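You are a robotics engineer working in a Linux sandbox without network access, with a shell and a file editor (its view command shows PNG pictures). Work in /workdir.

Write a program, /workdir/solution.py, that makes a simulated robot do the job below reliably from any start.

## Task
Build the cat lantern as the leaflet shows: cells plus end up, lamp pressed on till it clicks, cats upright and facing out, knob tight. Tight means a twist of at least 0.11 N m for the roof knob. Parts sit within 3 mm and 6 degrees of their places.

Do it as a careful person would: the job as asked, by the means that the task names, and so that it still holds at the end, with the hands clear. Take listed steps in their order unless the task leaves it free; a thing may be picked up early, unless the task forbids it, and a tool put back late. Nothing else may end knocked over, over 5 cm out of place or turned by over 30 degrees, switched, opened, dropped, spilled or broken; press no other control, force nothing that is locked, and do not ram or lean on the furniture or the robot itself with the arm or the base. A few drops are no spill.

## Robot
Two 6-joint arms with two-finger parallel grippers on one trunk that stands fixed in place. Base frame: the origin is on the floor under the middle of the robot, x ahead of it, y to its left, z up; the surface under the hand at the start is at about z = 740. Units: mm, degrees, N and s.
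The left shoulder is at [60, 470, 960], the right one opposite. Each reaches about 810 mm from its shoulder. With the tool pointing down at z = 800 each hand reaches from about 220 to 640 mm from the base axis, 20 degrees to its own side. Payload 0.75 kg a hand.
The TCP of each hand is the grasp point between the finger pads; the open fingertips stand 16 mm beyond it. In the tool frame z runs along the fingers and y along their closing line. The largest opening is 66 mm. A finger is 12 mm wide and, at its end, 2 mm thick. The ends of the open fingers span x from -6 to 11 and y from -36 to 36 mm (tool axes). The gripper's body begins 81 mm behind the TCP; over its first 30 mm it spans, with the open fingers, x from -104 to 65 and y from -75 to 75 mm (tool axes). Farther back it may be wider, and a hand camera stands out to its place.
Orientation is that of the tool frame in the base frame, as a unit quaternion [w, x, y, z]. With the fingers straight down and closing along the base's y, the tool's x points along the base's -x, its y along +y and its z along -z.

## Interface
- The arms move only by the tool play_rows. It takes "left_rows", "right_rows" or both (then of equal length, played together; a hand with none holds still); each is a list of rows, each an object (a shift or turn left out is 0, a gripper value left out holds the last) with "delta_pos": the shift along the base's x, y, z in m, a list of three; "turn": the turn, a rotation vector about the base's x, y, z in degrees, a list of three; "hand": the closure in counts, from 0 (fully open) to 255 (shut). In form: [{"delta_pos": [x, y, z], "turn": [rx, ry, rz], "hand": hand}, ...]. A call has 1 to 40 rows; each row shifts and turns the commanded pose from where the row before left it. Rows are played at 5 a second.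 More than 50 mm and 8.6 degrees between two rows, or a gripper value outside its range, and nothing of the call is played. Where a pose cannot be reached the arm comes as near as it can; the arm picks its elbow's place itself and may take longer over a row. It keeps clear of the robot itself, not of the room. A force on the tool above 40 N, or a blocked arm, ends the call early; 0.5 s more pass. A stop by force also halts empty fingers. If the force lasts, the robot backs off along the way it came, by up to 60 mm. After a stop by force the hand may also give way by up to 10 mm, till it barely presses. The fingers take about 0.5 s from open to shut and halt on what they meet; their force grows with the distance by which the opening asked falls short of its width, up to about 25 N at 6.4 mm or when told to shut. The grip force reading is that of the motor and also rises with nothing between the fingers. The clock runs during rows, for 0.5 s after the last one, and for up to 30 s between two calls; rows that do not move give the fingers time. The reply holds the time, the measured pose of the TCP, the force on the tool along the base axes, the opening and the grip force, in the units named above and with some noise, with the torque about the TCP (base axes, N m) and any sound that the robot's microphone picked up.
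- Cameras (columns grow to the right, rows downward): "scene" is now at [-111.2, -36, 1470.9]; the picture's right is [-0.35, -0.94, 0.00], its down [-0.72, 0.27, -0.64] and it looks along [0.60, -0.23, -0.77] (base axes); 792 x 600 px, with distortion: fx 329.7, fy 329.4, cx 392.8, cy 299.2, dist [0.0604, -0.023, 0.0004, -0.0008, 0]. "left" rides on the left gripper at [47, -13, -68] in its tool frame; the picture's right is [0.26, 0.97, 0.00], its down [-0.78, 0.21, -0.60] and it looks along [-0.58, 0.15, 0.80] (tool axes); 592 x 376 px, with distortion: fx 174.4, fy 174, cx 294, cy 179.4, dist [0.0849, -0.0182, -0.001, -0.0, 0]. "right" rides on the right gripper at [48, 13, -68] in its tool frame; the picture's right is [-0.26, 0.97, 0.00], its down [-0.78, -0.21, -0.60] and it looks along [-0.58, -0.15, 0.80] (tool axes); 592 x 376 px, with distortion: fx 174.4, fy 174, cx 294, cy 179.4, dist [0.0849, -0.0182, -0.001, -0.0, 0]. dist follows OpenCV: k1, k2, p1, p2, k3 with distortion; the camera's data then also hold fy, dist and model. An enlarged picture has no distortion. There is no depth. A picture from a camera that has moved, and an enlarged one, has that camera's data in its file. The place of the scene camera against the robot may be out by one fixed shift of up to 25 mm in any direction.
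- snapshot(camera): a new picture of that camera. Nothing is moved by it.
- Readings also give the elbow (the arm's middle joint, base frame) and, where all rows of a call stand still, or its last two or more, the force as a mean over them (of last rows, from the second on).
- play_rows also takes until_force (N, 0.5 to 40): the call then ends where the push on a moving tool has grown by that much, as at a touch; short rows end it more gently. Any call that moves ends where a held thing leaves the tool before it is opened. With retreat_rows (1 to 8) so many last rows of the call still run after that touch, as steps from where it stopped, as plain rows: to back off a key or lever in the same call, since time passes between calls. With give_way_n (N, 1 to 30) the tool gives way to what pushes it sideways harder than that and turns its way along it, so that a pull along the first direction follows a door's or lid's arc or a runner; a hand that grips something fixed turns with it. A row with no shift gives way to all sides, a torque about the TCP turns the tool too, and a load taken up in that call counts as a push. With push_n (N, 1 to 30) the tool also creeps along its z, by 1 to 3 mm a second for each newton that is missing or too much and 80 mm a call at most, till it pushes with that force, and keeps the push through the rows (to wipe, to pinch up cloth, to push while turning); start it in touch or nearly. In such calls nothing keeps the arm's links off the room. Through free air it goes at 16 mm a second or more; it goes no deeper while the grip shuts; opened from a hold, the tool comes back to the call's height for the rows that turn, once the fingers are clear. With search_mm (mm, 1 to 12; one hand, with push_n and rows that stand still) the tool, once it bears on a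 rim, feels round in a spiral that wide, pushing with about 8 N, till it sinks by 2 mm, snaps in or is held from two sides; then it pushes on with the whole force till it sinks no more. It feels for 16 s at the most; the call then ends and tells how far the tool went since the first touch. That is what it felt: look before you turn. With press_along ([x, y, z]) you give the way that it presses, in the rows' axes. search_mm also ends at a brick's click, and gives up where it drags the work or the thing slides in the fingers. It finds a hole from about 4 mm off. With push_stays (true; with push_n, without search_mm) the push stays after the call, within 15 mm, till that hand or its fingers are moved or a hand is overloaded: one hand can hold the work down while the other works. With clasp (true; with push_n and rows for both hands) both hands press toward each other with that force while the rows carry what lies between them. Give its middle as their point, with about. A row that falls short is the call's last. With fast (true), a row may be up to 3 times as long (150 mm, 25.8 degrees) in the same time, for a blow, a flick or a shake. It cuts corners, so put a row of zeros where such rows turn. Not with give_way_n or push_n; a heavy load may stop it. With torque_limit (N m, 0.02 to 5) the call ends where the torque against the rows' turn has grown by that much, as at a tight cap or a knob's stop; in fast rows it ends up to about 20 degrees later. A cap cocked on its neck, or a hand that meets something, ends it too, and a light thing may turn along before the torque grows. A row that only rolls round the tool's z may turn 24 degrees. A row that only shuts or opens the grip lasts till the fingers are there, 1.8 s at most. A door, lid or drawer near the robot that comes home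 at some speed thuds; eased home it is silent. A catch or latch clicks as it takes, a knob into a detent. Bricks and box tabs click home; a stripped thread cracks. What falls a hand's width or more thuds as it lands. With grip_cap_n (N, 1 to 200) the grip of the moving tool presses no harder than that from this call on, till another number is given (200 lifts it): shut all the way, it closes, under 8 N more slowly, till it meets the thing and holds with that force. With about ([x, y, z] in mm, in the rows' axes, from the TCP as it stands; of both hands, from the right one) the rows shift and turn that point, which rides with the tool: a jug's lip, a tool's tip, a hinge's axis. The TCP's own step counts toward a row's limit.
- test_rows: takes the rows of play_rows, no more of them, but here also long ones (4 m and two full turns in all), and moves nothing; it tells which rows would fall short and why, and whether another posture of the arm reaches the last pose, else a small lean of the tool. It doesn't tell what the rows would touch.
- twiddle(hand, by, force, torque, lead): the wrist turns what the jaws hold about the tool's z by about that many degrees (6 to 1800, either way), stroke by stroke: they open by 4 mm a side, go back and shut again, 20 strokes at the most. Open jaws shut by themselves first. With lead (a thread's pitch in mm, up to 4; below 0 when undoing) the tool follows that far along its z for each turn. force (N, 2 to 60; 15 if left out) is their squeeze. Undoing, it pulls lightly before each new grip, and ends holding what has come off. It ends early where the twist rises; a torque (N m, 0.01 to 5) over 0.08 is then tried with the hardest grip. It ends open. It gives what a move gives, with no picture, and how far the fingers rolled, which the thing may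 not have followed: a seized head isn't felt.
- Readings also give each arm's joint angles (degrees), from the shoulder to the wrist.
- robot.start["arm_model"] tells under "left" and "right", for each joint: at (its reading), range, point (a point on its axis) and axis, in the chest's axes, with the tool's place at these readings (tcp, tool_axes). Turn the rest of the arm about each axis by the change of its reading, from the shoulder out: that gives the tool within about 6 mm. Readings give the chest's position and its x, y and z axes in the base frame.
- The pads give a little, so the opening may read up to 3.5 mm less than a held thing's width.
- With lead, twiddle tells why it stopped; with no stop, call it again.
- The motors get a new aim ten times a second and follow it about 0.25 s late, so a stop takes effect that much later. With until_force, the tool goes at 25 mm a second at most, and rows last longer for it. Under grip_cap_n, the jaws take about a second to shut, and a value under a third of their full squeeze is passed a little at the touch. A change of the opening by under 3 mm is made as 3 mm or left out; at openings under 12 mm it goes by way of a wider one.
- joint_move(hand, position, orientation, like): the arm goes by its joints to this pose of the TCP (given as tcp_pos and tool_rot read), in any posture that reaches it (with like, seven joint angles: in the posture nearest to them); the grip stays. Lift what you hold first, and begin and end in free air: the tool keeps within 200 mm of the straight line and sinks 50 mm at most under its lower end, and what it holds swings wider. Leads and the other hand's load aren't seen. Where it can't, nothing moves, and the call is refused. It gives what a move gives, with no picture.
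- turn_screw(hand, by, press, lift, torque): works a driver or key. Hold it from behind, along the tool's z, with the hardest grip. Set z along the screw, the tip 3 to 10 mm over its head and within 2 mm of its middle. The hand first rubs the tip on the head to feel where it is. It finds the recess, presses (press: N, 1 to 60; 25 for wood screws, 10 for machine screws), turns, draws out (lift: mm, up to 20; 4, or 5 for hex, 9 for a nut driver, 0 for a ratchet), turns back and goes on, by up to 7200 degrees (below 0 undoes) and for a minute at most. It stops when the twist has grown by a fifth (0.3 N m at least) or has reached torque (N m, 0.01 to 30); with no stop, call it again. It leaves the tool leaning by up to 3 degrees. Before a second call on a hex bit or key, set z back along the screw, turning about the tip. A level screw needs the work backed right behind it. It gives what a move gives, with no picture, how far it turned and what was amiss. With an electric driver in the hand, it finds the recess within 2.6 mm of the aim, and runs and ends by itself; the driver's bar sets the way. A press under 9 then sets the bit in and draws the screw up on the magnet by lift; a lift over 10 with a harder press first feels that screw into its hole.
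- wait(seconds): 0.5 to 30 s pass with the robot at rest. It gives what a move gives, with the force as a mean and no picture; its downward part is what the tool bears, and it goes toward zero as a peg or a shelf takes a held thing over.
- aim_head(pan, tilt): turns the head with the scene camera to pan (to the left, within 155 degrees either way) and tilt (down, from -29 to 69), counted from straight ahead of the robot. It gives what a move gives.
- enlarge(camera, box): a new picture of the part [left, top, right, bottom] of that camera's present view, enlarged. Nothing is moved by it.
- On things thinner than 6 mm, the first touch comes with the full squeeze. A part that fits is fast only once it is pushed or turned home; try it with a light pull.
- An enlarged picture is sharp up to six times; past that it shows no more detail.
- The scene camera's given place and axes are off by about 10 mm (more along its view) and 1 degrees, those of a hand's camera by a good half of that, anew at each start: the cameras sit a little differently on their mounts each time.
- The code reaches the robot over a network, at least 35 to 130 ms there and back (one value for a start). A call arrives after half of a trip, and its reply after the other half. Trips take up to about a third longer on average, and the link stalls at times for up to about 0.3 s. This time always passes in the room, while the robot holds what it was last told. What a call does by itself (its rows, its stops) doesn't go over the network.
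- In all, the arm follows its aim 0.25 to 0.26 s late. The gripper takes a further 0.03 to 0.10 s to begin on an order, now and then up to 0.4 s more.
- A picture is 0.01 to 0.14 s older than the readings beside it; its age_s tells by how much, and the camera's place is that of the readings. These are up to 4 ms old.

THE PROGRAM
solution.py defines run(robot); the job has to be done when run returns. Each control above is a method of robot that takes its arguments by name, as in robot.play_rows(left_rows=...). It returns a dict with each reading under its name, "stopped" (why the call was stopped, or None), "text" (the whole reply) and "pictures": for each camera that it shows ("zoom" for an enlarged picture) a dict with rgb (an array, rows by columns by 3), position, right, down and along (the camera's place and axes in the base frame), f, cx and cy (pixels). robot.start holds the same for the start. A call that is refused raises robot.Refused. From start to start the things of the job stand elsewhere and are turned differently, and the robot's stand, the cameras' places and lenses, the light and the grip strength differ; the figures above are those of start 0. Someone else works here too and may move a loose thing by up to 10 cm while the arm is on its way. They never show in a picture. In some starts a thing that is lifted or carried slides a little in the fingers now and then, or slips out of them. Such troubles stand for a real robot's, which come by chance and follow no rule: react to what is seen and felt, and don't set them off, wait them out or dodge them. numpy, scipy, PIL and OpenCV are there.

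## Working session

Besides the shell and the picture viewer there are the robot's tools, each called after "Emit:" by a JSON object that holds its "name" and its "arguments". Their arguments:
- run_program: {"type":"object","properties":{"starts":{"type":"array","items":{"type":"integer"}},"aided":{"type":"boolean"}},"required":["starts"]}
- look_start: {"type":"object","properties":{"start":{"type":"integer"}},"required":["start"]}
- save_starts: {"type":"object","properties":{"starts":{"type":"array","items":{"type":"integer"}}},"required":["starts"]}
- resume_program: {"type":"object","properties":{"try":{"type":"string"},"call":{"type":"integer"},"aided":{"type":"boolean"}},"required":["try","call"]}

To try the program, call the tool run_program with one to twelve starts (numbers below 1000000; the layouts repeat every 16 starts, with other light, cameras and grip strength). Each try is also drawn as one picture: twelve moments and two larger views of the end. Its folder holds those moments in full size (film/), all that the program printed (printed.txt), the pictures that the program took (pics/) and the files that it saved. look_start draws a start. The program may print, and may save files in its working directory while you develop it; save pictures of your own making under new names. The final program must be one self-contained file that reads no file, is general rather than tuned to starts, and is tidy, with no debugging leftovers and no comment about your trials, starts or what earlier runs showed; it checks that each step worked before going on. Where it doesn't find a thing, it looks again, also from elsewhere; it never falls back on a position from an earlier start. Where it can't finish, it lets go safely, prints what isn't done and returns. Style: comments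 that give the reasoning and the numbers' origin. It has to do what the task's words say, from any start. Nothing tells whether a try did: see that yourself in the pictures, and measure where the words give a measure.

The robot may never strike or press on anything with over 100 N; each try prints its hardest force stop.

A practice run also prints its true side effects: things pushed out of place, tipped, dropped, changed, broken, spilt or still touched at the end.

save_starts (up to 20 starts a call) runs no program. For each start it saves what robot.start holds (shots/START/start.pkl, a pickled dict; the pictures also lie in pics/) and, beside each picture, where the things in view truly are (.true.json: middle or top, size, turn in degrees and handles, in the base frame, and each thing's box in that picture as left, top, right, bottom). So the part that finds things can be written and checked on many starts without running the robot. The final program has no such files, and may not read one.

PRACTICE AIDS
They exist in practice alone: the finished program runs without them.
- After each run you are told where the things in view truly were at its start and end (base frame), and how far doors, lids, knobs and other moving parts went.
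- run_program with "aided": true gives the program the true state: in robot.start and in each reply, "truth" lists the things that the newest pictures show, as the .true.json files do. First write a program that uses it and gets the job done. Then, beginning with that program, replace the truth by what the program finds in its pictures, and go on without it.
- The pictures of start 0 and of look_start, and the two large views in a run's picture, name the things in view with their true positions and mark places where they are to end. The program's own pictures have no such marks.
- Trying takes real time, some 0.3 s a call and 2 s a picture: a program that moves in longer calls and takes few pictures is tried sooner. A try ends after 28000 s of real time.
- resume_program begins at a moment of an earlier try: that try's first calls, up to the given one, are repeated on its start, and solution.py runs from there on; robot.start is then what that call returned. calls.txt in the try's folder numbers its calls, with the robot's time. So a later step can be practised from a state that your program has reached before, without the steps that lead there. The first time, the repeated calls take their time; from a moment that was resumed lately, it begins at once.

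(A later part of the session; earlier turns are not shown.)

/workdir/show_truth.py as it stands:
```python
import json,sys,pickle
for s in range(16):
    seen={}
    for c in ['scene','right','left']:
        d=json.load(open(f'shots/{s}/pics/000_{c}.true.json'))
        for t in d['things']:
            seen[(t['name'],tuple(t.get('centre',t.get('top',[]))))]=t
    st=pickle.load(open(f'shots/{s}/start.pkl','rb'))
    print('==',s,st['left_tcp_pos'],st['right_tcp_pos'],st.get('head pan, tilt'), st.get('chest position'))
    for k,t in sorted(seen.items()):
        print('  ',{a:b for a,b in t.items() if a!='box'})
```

View /workdir/runs/002_start0/pics/004_zoom.png

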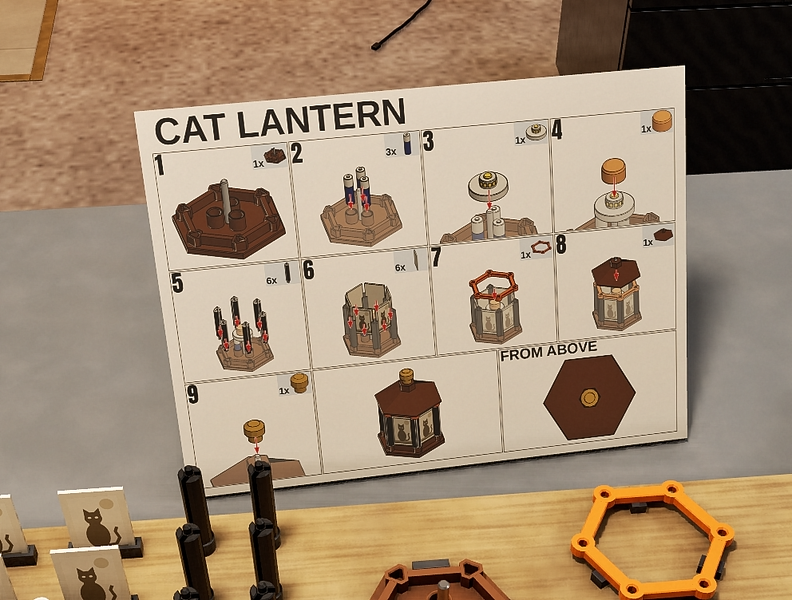

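```bash
cd /workdir; cat > mont.py <<'E'
#!/usr/bin/env python3
"""mont.py out cols scale files..."""
import sys
from PIL import Image, ImageDraw
out=sys.argv[1]; cols=int(sys.argv[2]); sc=float(sys.argv[3]); fs=sys.argv[4:]
ims=[Image.open(f).convert('RGB') for f in fs]
ims=[i.resize((int(i.width*sc),int(i.height*sc)),Image.LANCZOS) for i in ims]
w=max(i.width for i in ims); h=max(i.height for i in ims)
rows=(len(ims)+cols-1)//cols
W=Image.new('RGB',(w*cols,h*rows))
for k,i in enumerate(ims):
    ImageDraw.Draw(i).text((3,3),fs[k].split('/')[-1],fill=(0,255,0))
    W.paste(i,((k%cols)*w,(k//cols)*h))
W.save(out)
E
cd runs/002_start0/pics; python3 /workdir/mont.py /workdir/pics/a.png 2 0.9 005_zoom.png 006_zoom.png 007_zoom.png 008_zoom.png;  python3 /workdir/mont.py /workdir/pics/b.png 3 0.75 009_zoom.png 01[0-4]_zoom.png
```

```text
(no output)
```

View /workdir/pics/a.png

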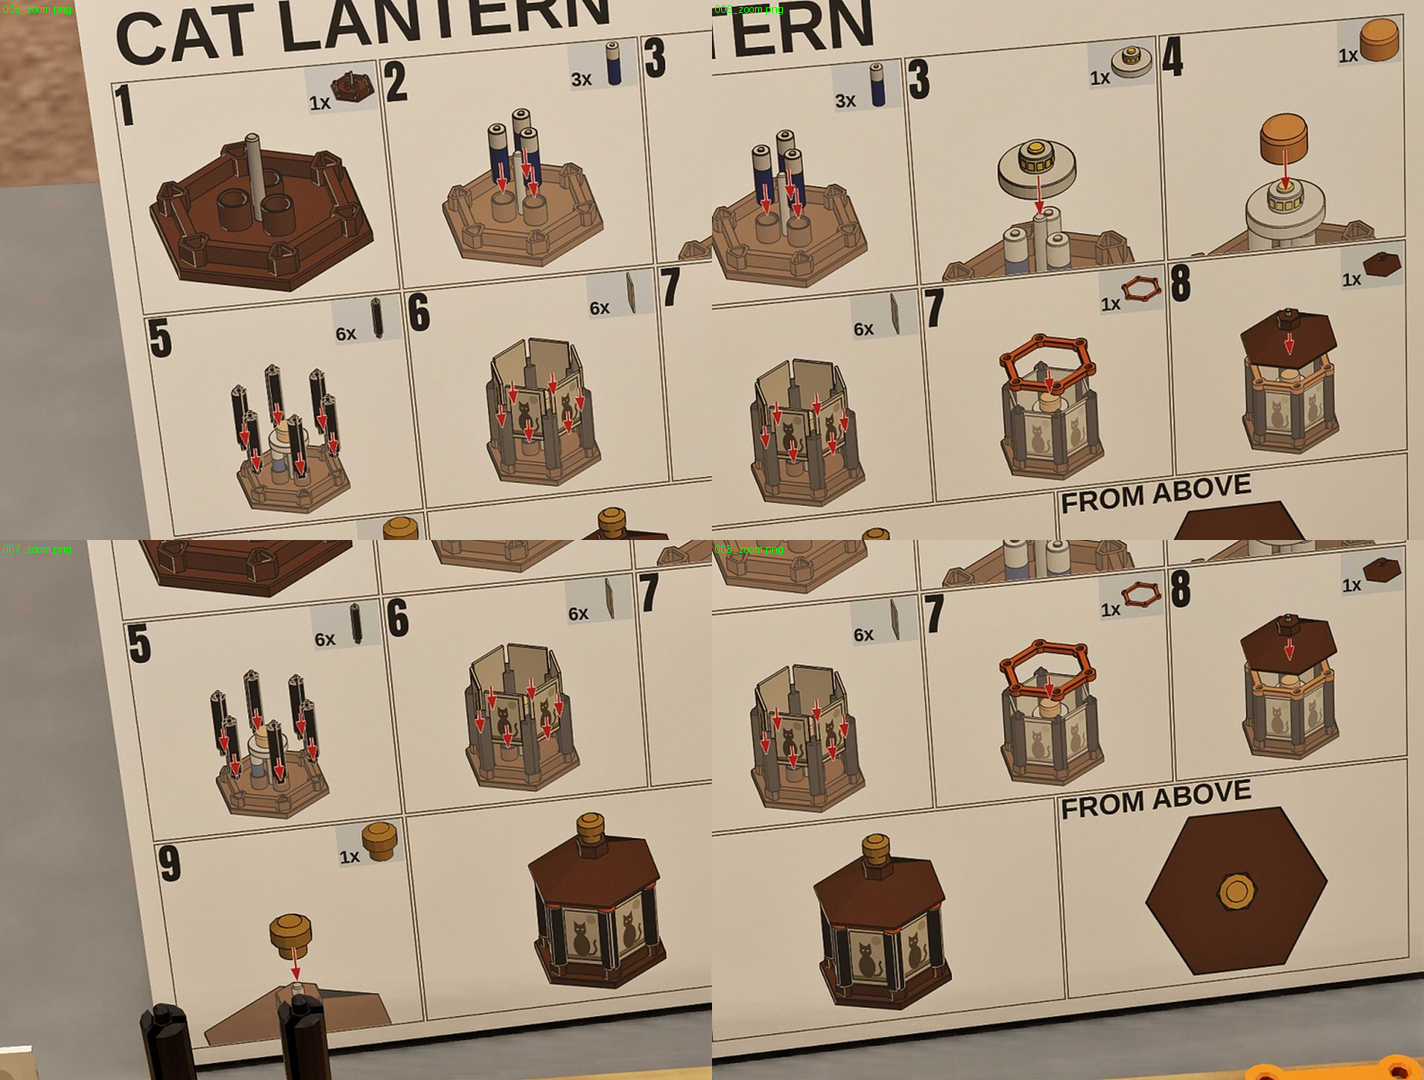

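View /workdir/pics/b.png

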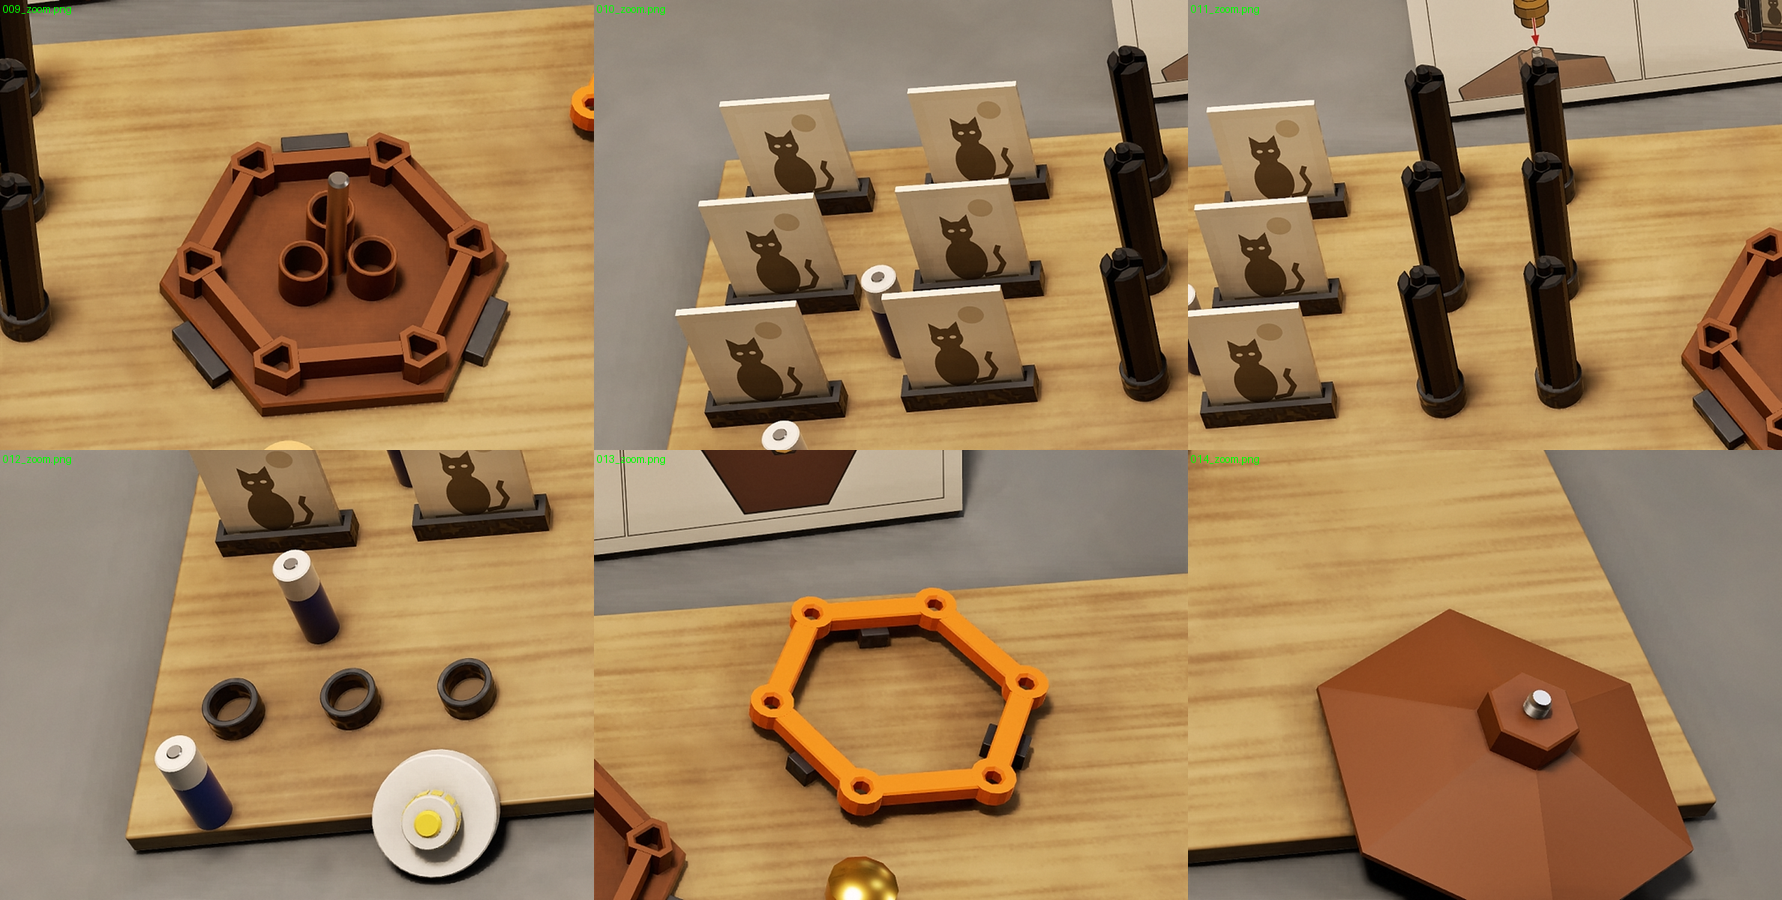

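```bash
cd /workdir; mkdir -p dev
cat > dev/x0.py <<'E'
import numpy as np, pickle, time
from scipy.spatial.transform import Rotation as Rot
def q2R(q): return Rot.from_quat([q[1],q[2],q[3],q[0]]).as_matrix()
DOWN=np.diag([-1.,1,-1])
def Rz(a): return Rot.from_euler('z',a,degrees=True).as_matrix()
def Ry(a): return Rot.from_euler('y',a,degrees=True).as_matrix()
def Rx(a): return Rot.from_euler('x',a,degrees=True).as_matrix()
class B:
    def __init__(s,robot):
        s.r=robot; s.last=robot.start; s.log=[]
        s.cmd={h:(np.array(robot.start[h+'_tcp_pos']),q2R(robot.start[h+'_tool_rot'])) for h in('left','right')}
    def rows(s,h,p,R,step=30,ang=7,n=None,hand=None):
        p0,R0=s.cmd[h]; d=np.array(p)-p0; w=Rot.from_matrix(R@R0.T).as_rotvec(degrees=True)
        n=n or max(1,int(np.ceil(max(np.linalg.norm(d)/step,np.linalg.norm(w)/ang))))
        row={'delta_pos':[float(x) for x in d/n/1000],'turn':[float(x) for x in w/n]}
        if hand is not None: row['hand']=hand
        s.cmd[h]=(np.array(p,float),R)
        return [row]*n
    def go(s,h,p,R=None,tag='',**k):
        if R is None: R=s.cmd[h][1]
        t=time.time()
        r=s.r.play_rows(**{h+'_rows':s.rows(h,p,R,**k)})
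        s.note(h,r,tag,t)
        return r
    def note(s,h,r,tag,t):
        s.last=r
        e=np.array(r[h+'_tcp_pos'])-s.cmd[h][0]; w=Rot.from_matrix(q2R(r[h+'_tool_rot'])@s.cmd[h][1].T).as_rotvec(degrees=True)
        print(tag,r['t'],'%.1f'%(time.time()-t),np.round(s.cmd[h][0],1),r[h+'_tcp_pos'],'e',np.round(e,1),np.round(w,1),'F',r[h+'_ft_force'],r['stopped'] or '')
        s.log.append(dict(tag=tag,h=h,cmd=s.cmd[h],r={k:v for k,v in r.items() if k!='pictures'}))
    def pic(s,cam,box=None,tag=''):
        t=time.time()
        r=s.r.snapshot(camera=cam) if box is None else s.r.enlarge(camera=cam,box=[int(x) for x in box])
        p=list(r['pictures'].values())[0]
        s.log.append(dict(tag=tag,cam=cam,box=box,pic=p,truth=r.get('truth'),r={k:v for k,v in s.last.items() if k!='pictures'}))
        print('pic',tag,cam,'%.1f'%(time.time()-t),p['rgb'].shape,p['f'])
        return p,r
    def save(s): pickle.dump(s.log,open('log.pkl','wb'))
E
cat dev/x0.py > solution.py; cat >> solution.py <<'E'
def run(robot):
    b=B(robot)
    T=time.time()
    seen={}
    def tr(r):
        for t in r.get('truth') or []:
            if t['name'] not in('corner post','cat panel'): seen[(t['name'],str(t.get('centre')))]=t
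    post=min([t['centre'] for t in robot.start['truth'] if t['name']=='corner post'])
    o=np.array([post[0],post[1],0])
    b.go('right',[300,-560,1080],DOWN)
    for p,R in [([20,170,1000],DOWN),([60,170,980],Ry(20)@DOWN),([-100,170,1000],Ry(30)@DOWN),([-100,-50,1000],Ry(30)@DOWN)]:
        b.go('left',o+p,R); tr(b.pic('left')[1])
    b.go('left',[300,560,1080],DOWN)
    for p,R in [([-100,-200,900],Ry(20)@DOWN),([-100,-400,950],Ry(20)@DOWN)]:
        b.go('right',o+p,R); tr(b.pic('right')[1])
    b.go('right',[300,-560,1080],DOWN)
    robot.aim_head(pan=-5,tilt=55)
    tr(b.pic('scene')[1])
    b.pic('scene',[200,200,400,350]);b.pic('scene',[390,200,590,350])
    for t in seen.values(): print(t)
    print(time.time()-T)
    import os; print(os.cpu_count())
    b.save()
E
```

```text
(no output)
```

Emit:
{"name": "run_program", "arguments": {"starts": [4,11], "aided": true}}

```text
start 4: the program ran to its end; ended at 27 s after 19 calls; force stops 0; side effects: none; picture: runs/003_start4/film.png
truly, at the start (base frame, mm): alkaline cell middle [430.0, 225.0, 779.0], turned -180.0 degrees; alkaline cell middle [378.0, 110.0, 779.0], turned 32.0 degrees; lamp diffuser middle [389.0, 190.0, 763.0], turned -104.0 degrees; corner post middle [482.0, 92.0, 801.0], turned -90.0 degrees; corner post middle [482.0, 42.0, 801.0], turned -90.0 degrees; corner post middle [537.0, 92.0, 801.0], turned -90.0 degrees; corner post middle [537.0, 42.0, 801.0], turned -90.0 degrees; corner post middle [592.0, 92.0, 801.0], turned -90.0 degrees; corner post middle [592.0, 42.0, 801.0], turned -90.0 degrees; cat panel middle [483.0, 245.0, 789.0], turned -90.0 degrees; cat panel middle [483.0, 165.0, 789.0], turned -90.0 degrees; cat panel middle [538.0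, 245.0, 789.0], turned -90.0 degrees; cat panel middle [538.0, 165.0, 789.0], turned -90.0 degrees; cat panel middle [593.0, 245.0, 789.0], turned -90.0 degrees; cat panel middle [593.0, 165.0, 789.0], turned -90.0 degrees; top frame middle [556.0, -250.0, 767.0], turned -90.0 degrees
truly, at the end (base frame, mm): alkaline cell middle [430.0, 225.0, 779.0], turned -180.0 degrees; alkaline cell middle [378.0, 110.0, 779.0], turned 32.0 degrees; lamp diffuser middle [389.0, 190.0, 763.0], turned -104.0 degrees; corner post middle [482.0, 92.0, 801.0], turned -90.0 degrees; corner post middle [482.0, 42.0, 801.0], turned -90.0 degrees; corner post middle [537.0, 92.0, 801.0], turned -90.0 degrees; corner post middle [537.0, 42.0, 801.0], turned -90.0 degrees; corner post middle [592.0, 92.0, 801.0], turned -90.0 degrees; corner post middle [592.0, 42.0, 801.0], turned -90.0 degrees; cat panel middle [483.0, 245.0, 789.0], turned -90.0 degrees; cat panel middle [483.0, 165.0, 789.0], turned -90.0 degrees; cat panel middle [538.0, 245.0, 789.0], turned -90.0 degrees; cat panel middle [538.0, 165.0, 789.0], turned -90.0 degrees; cat panel middle [593.0, 245.0, 789.0], turned -90.0 degrees; cat panel middle [593.0, 165.0, 789.0], turned -90.0 degrees; top frame middle [556.0, -250.0, 767.0], turned -90.0 degrees
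 3.8 2.2 [ 300. -560. 1080.] [297.8, -559.4, 1083.4] e [-2.2  0.6  3.4] [0.7 0.1 0.2] F [-6.1, 2.0, -6.0] 
 8.3 2.6 [ 502.  212. 1000.] [500.2, 212.5, 1000.0] e [-1.8  0.5  0. ] [ 1.1  0.3 -0.1] F [-14.1, 8.7, -4.2] 
pic  left 0.8 (376, 592, 3) 174.4
 9.4 0.8 [542. 212. 980.] [522.8, 212.6, 986.0] e [-19.2   0.6   6. ] [ 1.5 -9.8 -0.3] F [1.8, -1.1, 0.7] 
pic  left 0.4 (376, 592, 3) 174.4
 11.3 1.3 [ 382.  212. 1000.] [363.7, 211.8, 1003.3] e [-18.3  -0.2   3.3] [ 1.9 -9.5 -0.5] F [12.1, -9.0, 1.5] 
pic  left 0.4 (376, 592, 3) 174.4
 13.2 1.1 [ 382.   -8. 1000.] [364.0, 57.2, 1008.8] e [-18.   65.2   8.8] [  1.  -10.7  -0.3] F [-5.1, 4.5, 0.8] 
pic  left 0.4 (376, 592, 3) 174.4
 18.0 2.6 [ 300.  560. 1080.] [276.3, 622.4, 1088.7] e [-23.7  62.4   8.7] [ 0.2 -9.6  0.3] F [-4.5, -4.5, -4.0] 
 21.5 2.3 [ 382. -158.  900.] [377.6, -162.7, 903.2] e [-4.4 -4.7  3.2] [ 0.1 -0.5  0.1] F [-10.2, -7.7, -0.5] 
pic  right 0.5 (376, 592, 3) 174.4
 23.5 1.1 [ 382. -358.  950.] [382.5, -357.7, 945.3] e [ 0.5  0.3 -4.7] [ 0.6  0.5 -0.5] F [11.8, 3.5, -1.9] 
pic  right 0.7 (376, 592, 3) 174.4
 25.9 1.4 [ 300. -560. 1080.] [299.8, -560.6, 1078.4] e [-0.2 -0.6 -1.6] [ 1.1  0.9 -0.1] F [2.4, -0.9, -4.6] 
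pic  scene 0.8 (600, 792, 3) 353.9
pic  scene 0.6 (600, 792, 3) 1419.9
pic  scene 0.6 (600, 792, 3) 1419.9
{'name': 'alkaline cell', 'centre': [614.0, 255.0, 779.0], 'size': [14.0, 14.0, 50.0], 'yaw': 92.0, 'tilt': 0, 'foot_top_z': [754.0, 804.0]}
{'name': 'alkaline cell', 'centre': [430.0, 225.0, 779.0], 'size': [14.0, 14.0, 50.0], 'yaw': -180.0, 'tilt': 0, 'foot_top_z': [754.0, 804.0]}
{'name': 'alkaline cell', 'centre': [378.0, 110.0, 779.0], 'size': [14.0, 14.0, 50.0], 'yaw': 32.0, 'tilt': 0, 'foot_top_z': [754.0, 804.0]}
{'name': 'lamp diffuser', 'centre': [389.0, 190.0, 763.0], 'size': [27.0, 27.0, 18.0], 'yaw': -104.0, 'tilt': 0, 'foot_top_z': [754.0, 772.0]}
{'name': 'top frame', 'centre': [556.0, -250.0, 767.0], 'size': [126.0, 112.0, 8.0], 'yaw': -90.0, 'tilt': 0, 'foot_top_z': [763.0, 771.0]}
21.331026554107666
2

start 11: the program ran to its end; ended at 27 s after 19 calls; force stops 0; side effects: none; picture: runs/003_start11/film.png
truly, at the start (base frame, mm): alkaline cell middle [278.0, 48.0, 747.0], turned -93.0 degrees; lamp diffuser middle [337.0, -38.0, 763.0], turned -153.0 degrees; corner post middle [432.0, 42.0, 801.0], turned -90.0 degrees; corner post middle [432.0, -8.0, 801.0], turned -90.0 degrees; corner post middle [487.0, 42.0, 801.0], turned -90.0 degrees; corner post middle [487.0, -8.0, 801.0], turned -90.0 degrees; corner post middle [542.0, 42.0, 801.0], turned -90.0 degrees; corner post middle [542.0, -8.0, 801.0], turned -90.0 degrees; cat panel middle [433.0, 195.0, 789.0], turned -90.0 degrees; cat panel middle [433.0, 115.0, 789.0], turned -90.0 degrees; cat panel middle [488.0, 195.0, 789.0], turned -90.0 degrees; cat panel middle [488.0, 115.0, 789.0], turned -90.0 degrees; cat panel middle [543.0, 195.0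, 789.0], turned -90.0 degrees; cat panel middle [543.0, 115.0, 789.0], turned -90.0 degrees; top frame middle [506.0, -300.0, 767.0], turned -90.0 degrees; lantern roof middle [395.0, -466.0, 782.0], turned -25.0 degrees
truly, at the end (base frame, mm): alkaline cell middle [574.0, 190.0, 779.0], turned -7.0 degrees; alkaline cell middle [573.0, 131.0, 779.0], turned 160.0 degrees; alkaline cell middle [278.0, 48.0, 747.0], turned -93.0 degrees; lamp diffuser middle [337.0, -38.0, 763.0], turned -153.0 degrees; corner post middle [432.0, 42.0, 801.0], turned -90.0 degrees; corner post middle [432.0, -8.0, 801.0], turned -90.0 degrees; corner post middle [487.0, 42.0, 801.0], turned -90.0 degrees; corner post middle [487.0, -8.0, 801.0], turned -90.0 degrees; corner post middle [542.0, 42.0, 801.0], turned -90.0 degrees; corner post middle [542.0, -8.0, 801.0], turned -90.0 degrees; cat panel middle [433.0, 195.0, 789.0], turned -90.0 degrees; cat panel middle [433.0, 115.0, 789.0], turned -90.0 degrees; cat panel middle [488.0, 195.0, 789.0], turned -90.0 degrees; cat panel middle [488.0, 115.0, 789.0], turned -90.0 degrees; cat panel middle [543.0, 195.0, 789.0], turned -90.0 degrees; cat panel middle [543.0, 115.0, 789.0], turned -90.0 degrees
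 3.6 2.0 [ 300. -560. 1080.] [297.7, -558.3, 1083.2] e [-2.3  1.7  3.2] [ 0.9  0.1 -0.1] F [-5.4, 2.9, -6.3] 
 8.2 2.6 [ 452.  162. 1000.] [451.9, 164.6, 998.0] e [-0.1  2.6 -2. ] [ 1.4  0.3 -0.1] F [-14.1, 11.6, -5.6] 
pic  left 0.8 (376, 592, 3) 174.4
 9.5 0.7 [492. 162. 980.] [481.1, 164.0, 980.6] e [-10.9   2.    0.6] [ 1.8 -5.1 -0.3] F [-5.0, 3.6, -0.9] 
pic  left 0.4 (376, 592, 3) 174.4
 11.4 1.2 [ 332.  162. 1000.] [322.6, 163.5, 998.6] e [-9.4  1.5 -1.4] [ 2.2 -5.3 -0.6] F [12.9, -12.4, 2.7] 
pic  left 0.5 (376, 592, 3) 174.4
 13.3 1.1 [ 332.  -58. 1000.] [318.6, 27.6, 1002.3] e [-13.4  85.6   2.3] [ 1.6 -5.8 -0.3] F [-5.9, 7.6, -0.7] 
pic  left 0.7 (376, 592, 3) 174.4
 18.3 3.1 [ 300.  560. 1080.] [284.3, 642.0, 1084.0] e [-15.7  82.    4. ] [-0.1 -5.   0.2] F [-6.4, -4.4, -6.0] 
 21.8 2.6 [ 332. -208.  900.] [328.3, -212.3, 902.1] e [-3.7 -4.3  2.1] [ 0.1  0.1 -0.1] F [-7.5, -6.8, 0.8] 
pic  right 0.5 (376, 592, 3) 174.4
 23.8 1.3 [ 332. -408.  950.] [332.4, -408.6, 950.0] e [ 0.4 -0.6  0. ] [ 0.7  0.3 -0.6] F [11.7, 1.8, -1.8] 
pic  right 0.7 (376, 592, 3) 174.4
 25.9 1.3 [ 300. -560. 1080.] [299.2, -558.7, 1078.1] e [-0.8  1.3 -1.9] [ 1.4  1.  -0.2] F [1.4, -1.1, -4.9] 
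pic  scene 0.9 (600, 792, 3) 381.4
pic  scene 0.6 (600, 792, 3) 1529.5
pic  scene 0.6 (600, 792, 3) 1529.5
{'name': 'alkaline cell', 'centre': [574.0, 190.0, 779.0], 'size': [14.0, 14.0, 50.0], 'yaw': -7.0, 'tilt': 0, 'foot_top_z': [754.0, 804.0]}
{'name': 'alkaline cell', 'centre': [573.0, 131.0, 779.0], 'size': [14.0, 14.0, 50.0], 'yaw': 160.0, 'tilt': 0, 'foot_top_z': [754.0, 804.0]}
{'name': 'alkaline cell', 'centre': [278.0, 48.0, 747.0], 'size': [14.0, 14.0, 50.0], 'yaw': -93.0, 'tilt': 90, 'foot_top_z': [737.0, 757.0]}
{'name': 'lamp diffuser', 'centre': [337.0, -38.0, 763.0], 'size': [27.0, 27.0, 18.0], 'yaw': -153.0, 'tilt': 0, 'foot_top_z': [754.0, 772.0]}
22.443115234375
2
```

```bash
cd /workdir; ls runs
```

```text
002_start0
003_start11
003_start4
```

```bash
cd /workdir
cat > dev/kin0.py <<'E'
SH={'left':np.array([60.,470,960]),'right':np.array([60.,-470,960])}
L1,L2,L3=np.hypot(59.55,300),300.,199.744
OFF=np.degrees(np.arctan2(59.55,300))
def fk(h,q):
    R=Rz(q[0])@Ry(q[1]); p=SH[h]+R@[59.55,0,300]
    R=R@Ry(q[2]); p=p+R@[0,0,L2]
    R=R@Rz(q[3])@Ry(q[4])@Rz(q[5])
    return p+R@[0,0,L3],R
def ik(h,p,R):
    w=np.array(p)-R[:,2]*L3-SH[h]; d=np.linalg.norm(w)
    c=(d*d-L1*L1-L2*L2)/(2*L1*L2)
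    if abs(c)>1: return None
    e=np.arccos(c); q1=np.degrees(np.arctan2(w[1],w[0]))
    a=np.arctan2(np.hypot(w[0],w[1]),w[2])-np.arctan2(L2*np.sin(e),L1+L2*c)
    q2=np.degrees(a)-OFF; q3=np.degrees(e)+OFF
    M=(Rz(q1)@Ry(q2+q3)).T@R
    return np.array([q1,q2,q3,np.degrees(np.arctan2(M[1,2],M[0,2])),np.degrees(np.arccos(np.clip(M[2,2],-1,1))),np.degrees(np.arctan2(M[2,1],-M[2,0]))])
def tool(az,tilt,roll=0): return Rz(az)@Ry(180-tilt)@Rz(roll)
def proj(c,P):
    d=np.atleast_2d(P)-c['position']; z=d@c['along']; x=d@c['right']/z; y=d@c['down']/z
    if 'dist' in c:
        r2=x*x+y*y; k=1+c['dist'][0]*r2+c['dist'][1]*r2*r2; x=x*k;y=y*k
    return np.c_[c['cx']+c['f']*x,c['cy']+c.get('fy',c['f'])*y]
def goq(b,h,p,R,tag='',hand=None):
    q0=ik(h,*b.cmd[h]); q1=ik(h,p,R)
    if q1 is None: print('unreachable',tag); return None
    n=1
    while True:
        Ps=[fk(h,q0+(q1-q0)*k/n) for k in range(n+1)]
        if all(np.linalg.norm(a[0]-c[0])<40 and Rot.from_matrix(a[1]@c[1].T).magnitude()<np.radians(8) for a,c in zip(Ps,Ps[1:])): break
        n+=1
    rows=[]
    for P in Ps[1:]: rows+=b.rows(h,*P,n=1,hand=hand)
    rows+=[{}]
    t=time.time()
    for i in range(0,len(rows),40): r=b.r.play_rows(**{h+'_rows':rows[i:i+40]})
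    b.note(h,r,tag,t); return r
def zoom(b,h,c,P,k,tag=''):
    u,v=proj(c,P)[0]; W,H=c['rgb'].shape[1::-1]; w=W/k/2; hh=H/k/2
    u=np.clip(u,w,W-w); v=np.clip(v,hh,H-hh)
    return b.pic(h,[u-w,v-hh,u+w,v+hh],tag)
E
cat dev/x0.py dev/kin0.py > dev/k.py; cd dev; python3 -c "
from k import *
L=pickle.load(open('../runs/003_start4/log.pkl','rb'))
for l in L:
  if 'cmd' in l:
    h=l['h'];r=l['r']
    print(h,np.round(ik(h,r[h+'_tcp_pos'],q2R(r[h+'_tool_rot'])),2),r[h+'_joint angles'])
print(L[3]['r']['text'])
"; cd ..; cat dev/k.py > solution.py; cat >> solution.py <<'E'
def run(robot):
    b=B(robot)
    o=np.array([382,-58,0.])
    base=o+[18,-130,770]
    goq(b,'left',[300,560,1080],tool(20,0))
    def view(h,P,az,tilt,dist,zs,tag,roll=0,off=0):
        R=tool(az,tilt,roll); cam=np.array([48,13 if h=='right' else -13,-68.]); al=Ry(off)@np.array([-.58,-.15 if h=='right' else .15,.8])
        p=np.array(P)-R@(cam+al*dist)
        print('tcp',np.round(p))
        if goq(b,h,p,R,tag) is None: return
        c,r=b.pic(h,None,tag)
        for t in r['truth']:
            if t['name'] not in('corner post','cat panel','alkaline cell') and t['name'] not in seen: seen.add(t['name']); print(t)
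        for Q,k in zs: zoom(b,h,c,Q,k,tag)
    seen=set()
    view('right',base,40,0,200,[(base,2),(base+[-47,27,0],5),(base+[0,0,5],4)],'base_top',off=25)
    view('right',base,40,30,200,[(base,2.5),(base+[0,0,40],5),(base+[0,-54,0],6)],'base_side',off=15)
    pt=o+[0,0,846]
    goq(b,'right',base+[0,0,150],tool(40,0))
    view('right',pt,50,0,120,[(pt,3),(pt,6)],'post_top',off=28)
    view('right',pt,50,25,150,[(pt,3),(pt,6),(pt+[0,0,-85],5)],'post_side',off=10)
    fr=o+[74,-292,770]
    goq(b,'right',fr+[0,0,150],tool(20,0))
    view('right',fr,20,0,170,[(fr,2),(fr+[-47,27,0],6)],'frame_top',off=20)
    view('right',fr,20,35,190,[(fr,2.5),(fr+[-47,27,0],6)],'frame_side',off=12)
    ro=o+[70,-490,790]
    goq(b,'right',ro+[-50,0,120],tool(0,0))
    view('right',ro,-10,0,200,[(ro,2)],'roof_top',off=10)
    view('right',ro,-10,45,200,[(ro,2.5),(ro+[0,0,10],5)],'roof_side',off=2)
    goq(b,'right',[300,-560,1080],tool(-20,0))
    pa=o+[1,123,810]
    view('left',pa,-30,0,160,[(pa,3),(pa+[0,0,15],6)],'panel',off=10)
    goq(b,'left',[300,560,1080],tool(20,0))
    robot.aim_head(pan=-17,tilt=55)
    c,r=b.pic('scene')
    zoom(b,'scene',c,base,2.2,'board')
    for P in [base,o+[55,25,790],o+[55,160,790],fr,ro,o+[-80,150,760],o+[-80,0,760],o+[-80,-150,760],o+[-60,-250,760]]: zoom(b,'scene',c,P,8,'sz')
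    b.save()
E
sed -i "s/^        print('pic'.*//; s/^        print('tcp'.*//" solution.py
```

```text
right [-21.08 -19.5  105.59   0.6   94.27 -21.26] [-21.0, -19.5, 0.0, 105.6, 0.6, 94.3, -21.2]
left [-30.64  33.11  52.88   0.81  94.88 -30.47] [30.6, 33.2, 0.0, 52.8, -0.7, 95.0, 30.4]
left [-27.79  55.36  14.97  -3.93 119.36 -29.43] [27.8, 55.9, 0.0, 14.0, 4.0, 119.9, 29.4]
left [-35.33  20.22  75.64 -10.32 102.   -35.89] [35.3, 20.2, 0.0, 75.6, 10.3, 102.1, 35.9]
left [-48.36  53.77  15.14 -16.49 123.86 -56.06] [48.4, 54.0, 0.0, 14.8, 16.6, 124.1, 56.1]
left [ 39.64 -22.81 107.84  -5.94  87.37  39.18] [-39.7, -22.8, 0.0, 107.8, 6.0, 87.4, -39.3]
right [38.63 31.31 76.92 12.09 87.2  36.28] [38.6, 31.4, 0.0, 76.8, 12.1, 87.3, 36.3]
right [15.62 13.27 97.4   6.13 88.95 14.8 ] [15.6, 13.3, 0.0, 97.4, 6.1, 88.9, 14.7]
right [-21.27 -18.53 105.72   0.74  94.08 -21.11] [-21.3, -18.5, 0.0, 105.7, 0.8, 94.1, -21.2]
t: 9.4
left_tcp_pos: [522.8, 212.6, 986.0]
left_tool_rot: [-0.089, 0.0, 0.996, 0.013]
left_ft_force: [1.8, -1.1, 0.7]
left_torque: [0.17, 0.2, 0.01]
left_gripper_width: 66.1
left_finger_force: 0.1
left_joint angles: [27.8, 55.9, 0.0, 14.0, 4.0, 119.9, 29.4]
left_elbow: [309.0, 339.0, 1079.0]
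left hand out of reach, approached as far as the arm can: row 2 (row 2: the arm is stretched; short by 8.0 mm and 3.0 degrees)
right_tcp_pos: [298.3, -559.5, 1084.0]
right_tool_rot: [0.0, -0.002, 1.0, 0.006]
right_ft_force: [-4.1, 2.4, -3.2]
right_torque: [-0.18, -0.09, -0.06]
right_gripper_width: 66.1
right_finger_force: 0.1
right_joint angles: [-21.1, -19.4, 0.0, 105.4, 0.6, 94.3, -21.3]
right_elbow: [19.0, -454.0, 1263.0]
left joints allow a turn about the tool's z of: [200.0, -140.0]
chest position: [-0.1, -0.2, 959.9]
chest axes: [[1.0, 0.0, 0.0], [0.0, 1.0, 0.0], [0.0, 0.0, 1.0]]
head pan, tilt: [-2.0, 57.2]
```

Emit:
{"name": "run_program", "arguments": {"starts": [5], "aided": true}}

```text
start 5: the program ran to its end; ended at 54 s after 56 calls; force stops 0; side effects: none; picture: runs/004_start5/film.png
truly, at the start (base frame, mm): alkaline cell middle [247.0, 170.0, 765.0], turned 5.0 degrees; alkaline cell middle [337.0, 119.0, 779.0], turned 29.0 degrees; alkaline cell middle [267.0, -149.0, 779.0], turned -145.0 degrees; lamp diffuser middle [345.0, -324.0, 763.0], turned 51.0 degrees; corner post middle [382.0, -8.0, 801.0], turned -90.0 degrees; corner post middle [382.0, -58.0, 801.0], turned -90.0 degrees; corner post middle [437.0, -8.0, 801.0], turned -90.0 degrees; corner post middle [437.0, -58.0, 801.0], turned -90.0 degrees; corner post middle [492.0, -8.0, 801.0], turned -90.0 degrees; corner post middle [492.0, -58.0, 801.0], turned -90.0 degrees; cat panel middle [383.0, 145.0, 789.0], turned -90.0 degrees; cat panel middle [383.0, 65.0, 789.0], turned -90.0 degrees; cat panel middle [438.0, 145.0, 789.0], turned -90.0 degrees; cat panel middle [438.0, 65.0, 789.0], turned -90.0 degrees; cat panel middle [493.0, 145.0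, 789.0], turned -90.0 degrees; cat panel middle [493.0, 65.0, 789.0], turned -90.0 degrees
truly, at the end (base frame, mm): alkaline cell middle [247.0, 170.0, 765.0], turned 5.0 degrees; alkaline cell middle [337.0, 119.0, 779.0], turned 29.0 degrees; alkaline cell middle [267.0, -149.0, 779.0], turned -145.0 degrees; lamp diffuser middle [345.0, -324.0, 763.0], turned 51.0 degrees; corner post middle [382.0, -8.0, 801.0], turned -90.0 degrees; corner post middle [382.0, -58.0, 801.0], turned -90.0 degrees; corner post middle [437.0, -8.0, 801.0], turned -90.0 degrees; corner post middle [437.0, -58.0, 801.0], turned -90.0 degrees; corner post middle [492.0, -8.0, 801.0], turned -90.0 degrees; corner post middle [492.0, -58.0, 801.0], turned -90.0 degrees; cat panel middle [383.0, 145.0, 789.0], turned -90.0 degrees; cat panel middle [383.0, 65.0, 789.0], turned -90.0 degrees; cat panel middle [438.0, 145.0, 789.0], turned -90.0 degrees; cat panel middle [438.0, 65.0, 789.0], turned -90.0 degrees; cat panel middle [493.0, 145.0, 789.0], turned -90.0 degrees; cat panel middle [493.0, 65.0, 789.0], turned -90.0 degrees
 4.2 2.3 [ 300.  560. 1080.] [302.1, 561.4, 1084.3] e [2.1 1.4 4.3] [-1.2  0.5  0.1] F [8.4, 2.0, 5.3] 
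base_top 6.0 1.0 [ 397.1 -168.2  896. ] [394.8, -171.3, 895.3] e [-2.3 -3.1 -0.7] [ 0.1  0.5 -0.4] F [-7.8, -7.3, -0.1] 
{'name': 'lamp diffuser', 'centre': [345.0, -324.0, 763.0], 'size': [27.0, 27.0, 18.0], 'yaw': 51.0, 'tilt': 0, 'foot_top_z': [754.0, 772.0]}
base_side 8.0 1.0 [ 329.4 -225.   859.6] [327.6, -227.2, 858.3] e [-1.8 -2.2 -1.3] [-0.3  0.9  0.2] F [6.8, 6.3, -4.0] 
 9.9 0.9 [ 400. -188.  920.] [397.7, -190.0, 920.1] e [-2.3 -2.   0.1] [ 0.3  0.5 -0.1] F [-9.0, -6.8, -1.0] 
post_top 11.7 1.1 [398.5 -30.6 895.4] [396.0, -31.2, 893.7] e [-2.5 -0.6 -1.7] [0.2 0.5 0.1] F [-11.3, -15.0, -1.4] 
post_side 13.6 0.9 [347.2 -84.7 898.1] [347.4, -87.6, 889.8] e [ 0.2 -2.9 -8.3] [-0.9  1.2  0.2] F [8.4, 10.0, -3.8] 
 16.3 1.4 [ 456. -350.  920.] [452.6, -352.4, 913.2] e [-3.4 -2.4 -6.8] [-0.   1.4  0. ] F [1.1, -0.1, -5.5] 
frame_top 17.5 0.7 [ 453.5 -337.6  863.5] [452.5, -340.4, 868.2] e [-1.  -2.8  4.7] [ 0.5 -0.1  0.1] F [1.3, -0.5, 3.7] 
frame_side 22.6 2.6 [ 373.2 -363.7  838.7] [371.6, -365.1, 838.3] e [-1.6 -1.4 -0.4] [0.3 0.7 0.4] F [7.4, -0.8, -5.5] 
 28.1 2.8 [ 402. -548.  910.] [398.4, -543.6, 910.9] e [-3.6  4.4  0.9] [1. 0. 0.] F [-9.3, 2.3, -1.3] 
roof_top 29.3 1.0 [ 417.1 -524.6  899.7] [413.0, -523.3, 901.2] e [-4.1  1.3  1.5] [0.9 0.3 0.1] F [-8.0, 1.6, 0.8] 
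roof_side 34.5 2.8 [ 344.7 -511.8  813.8] [347.5, -517.0, 820.0] e [ 2.8 -5.2  6.2] [-2.  -0.3 -0.9] F [4.9, 1.3, -6.0] 
 42.1 4.1 [ 300. -560. 1080.] [306.7, -564.2, 1082.2] e [ 6.7 -4.2  2.2] [-2.   0.6  0.8] F [2.2, -0.7, -6.0] 
panel 46.7 2.8 [359.2  66.1 884.2] [354.4, 71.6, 883.2] e [-4.8  5.5 -1. ] [-0.1  1.1 -0.3] F [-8.1, 10.4, 1.4] 
 51.5 2.7 [ 300.  560. 1080.] [301.3, 562.2, 1085.0] e [1.3 2.2 5. ] [-1.2  0.  -0.2] F [9.0, 2.5, 3.9]
```

```bash
cd /workdir; cd runs/004_start5/pics; ls *.png | tr '\n' ' '; python3 /workdir/mont.py /workdir/pics/a.png 3 1 $(ls *.png | grep -v ^000 | head -15)
```

```text
000_left.png 000_right.png 000_scene.png 004_right.png 005_zoom.png 006_zoom.png 007_zoom.png 009_right.png 010_zoom.png 011_zoom.png 012_zoom.png 016_right.png 017_zoom.png 018_zoom.png 020_right.png 021_zoom.png 022_zoom.png 023_zoom.png 027_right.png 028_zoom.png 029_zoom.png 032_right.png 033_zoom.png 034_zoom.png 038_right.png 039_zoom.png 042_right.png 043_zoom.png 044_zoom.png 048_left.png 049_zoom.png 050_zoom.png 054_scene.png 055_zoom.png 056_zoom.png 057_zoom.png 058_zoom.png 059_zoom.png 060_zoom.png 061_zoom.png 062_zoom.png 063_zoom.png 064_zoom.png 
```

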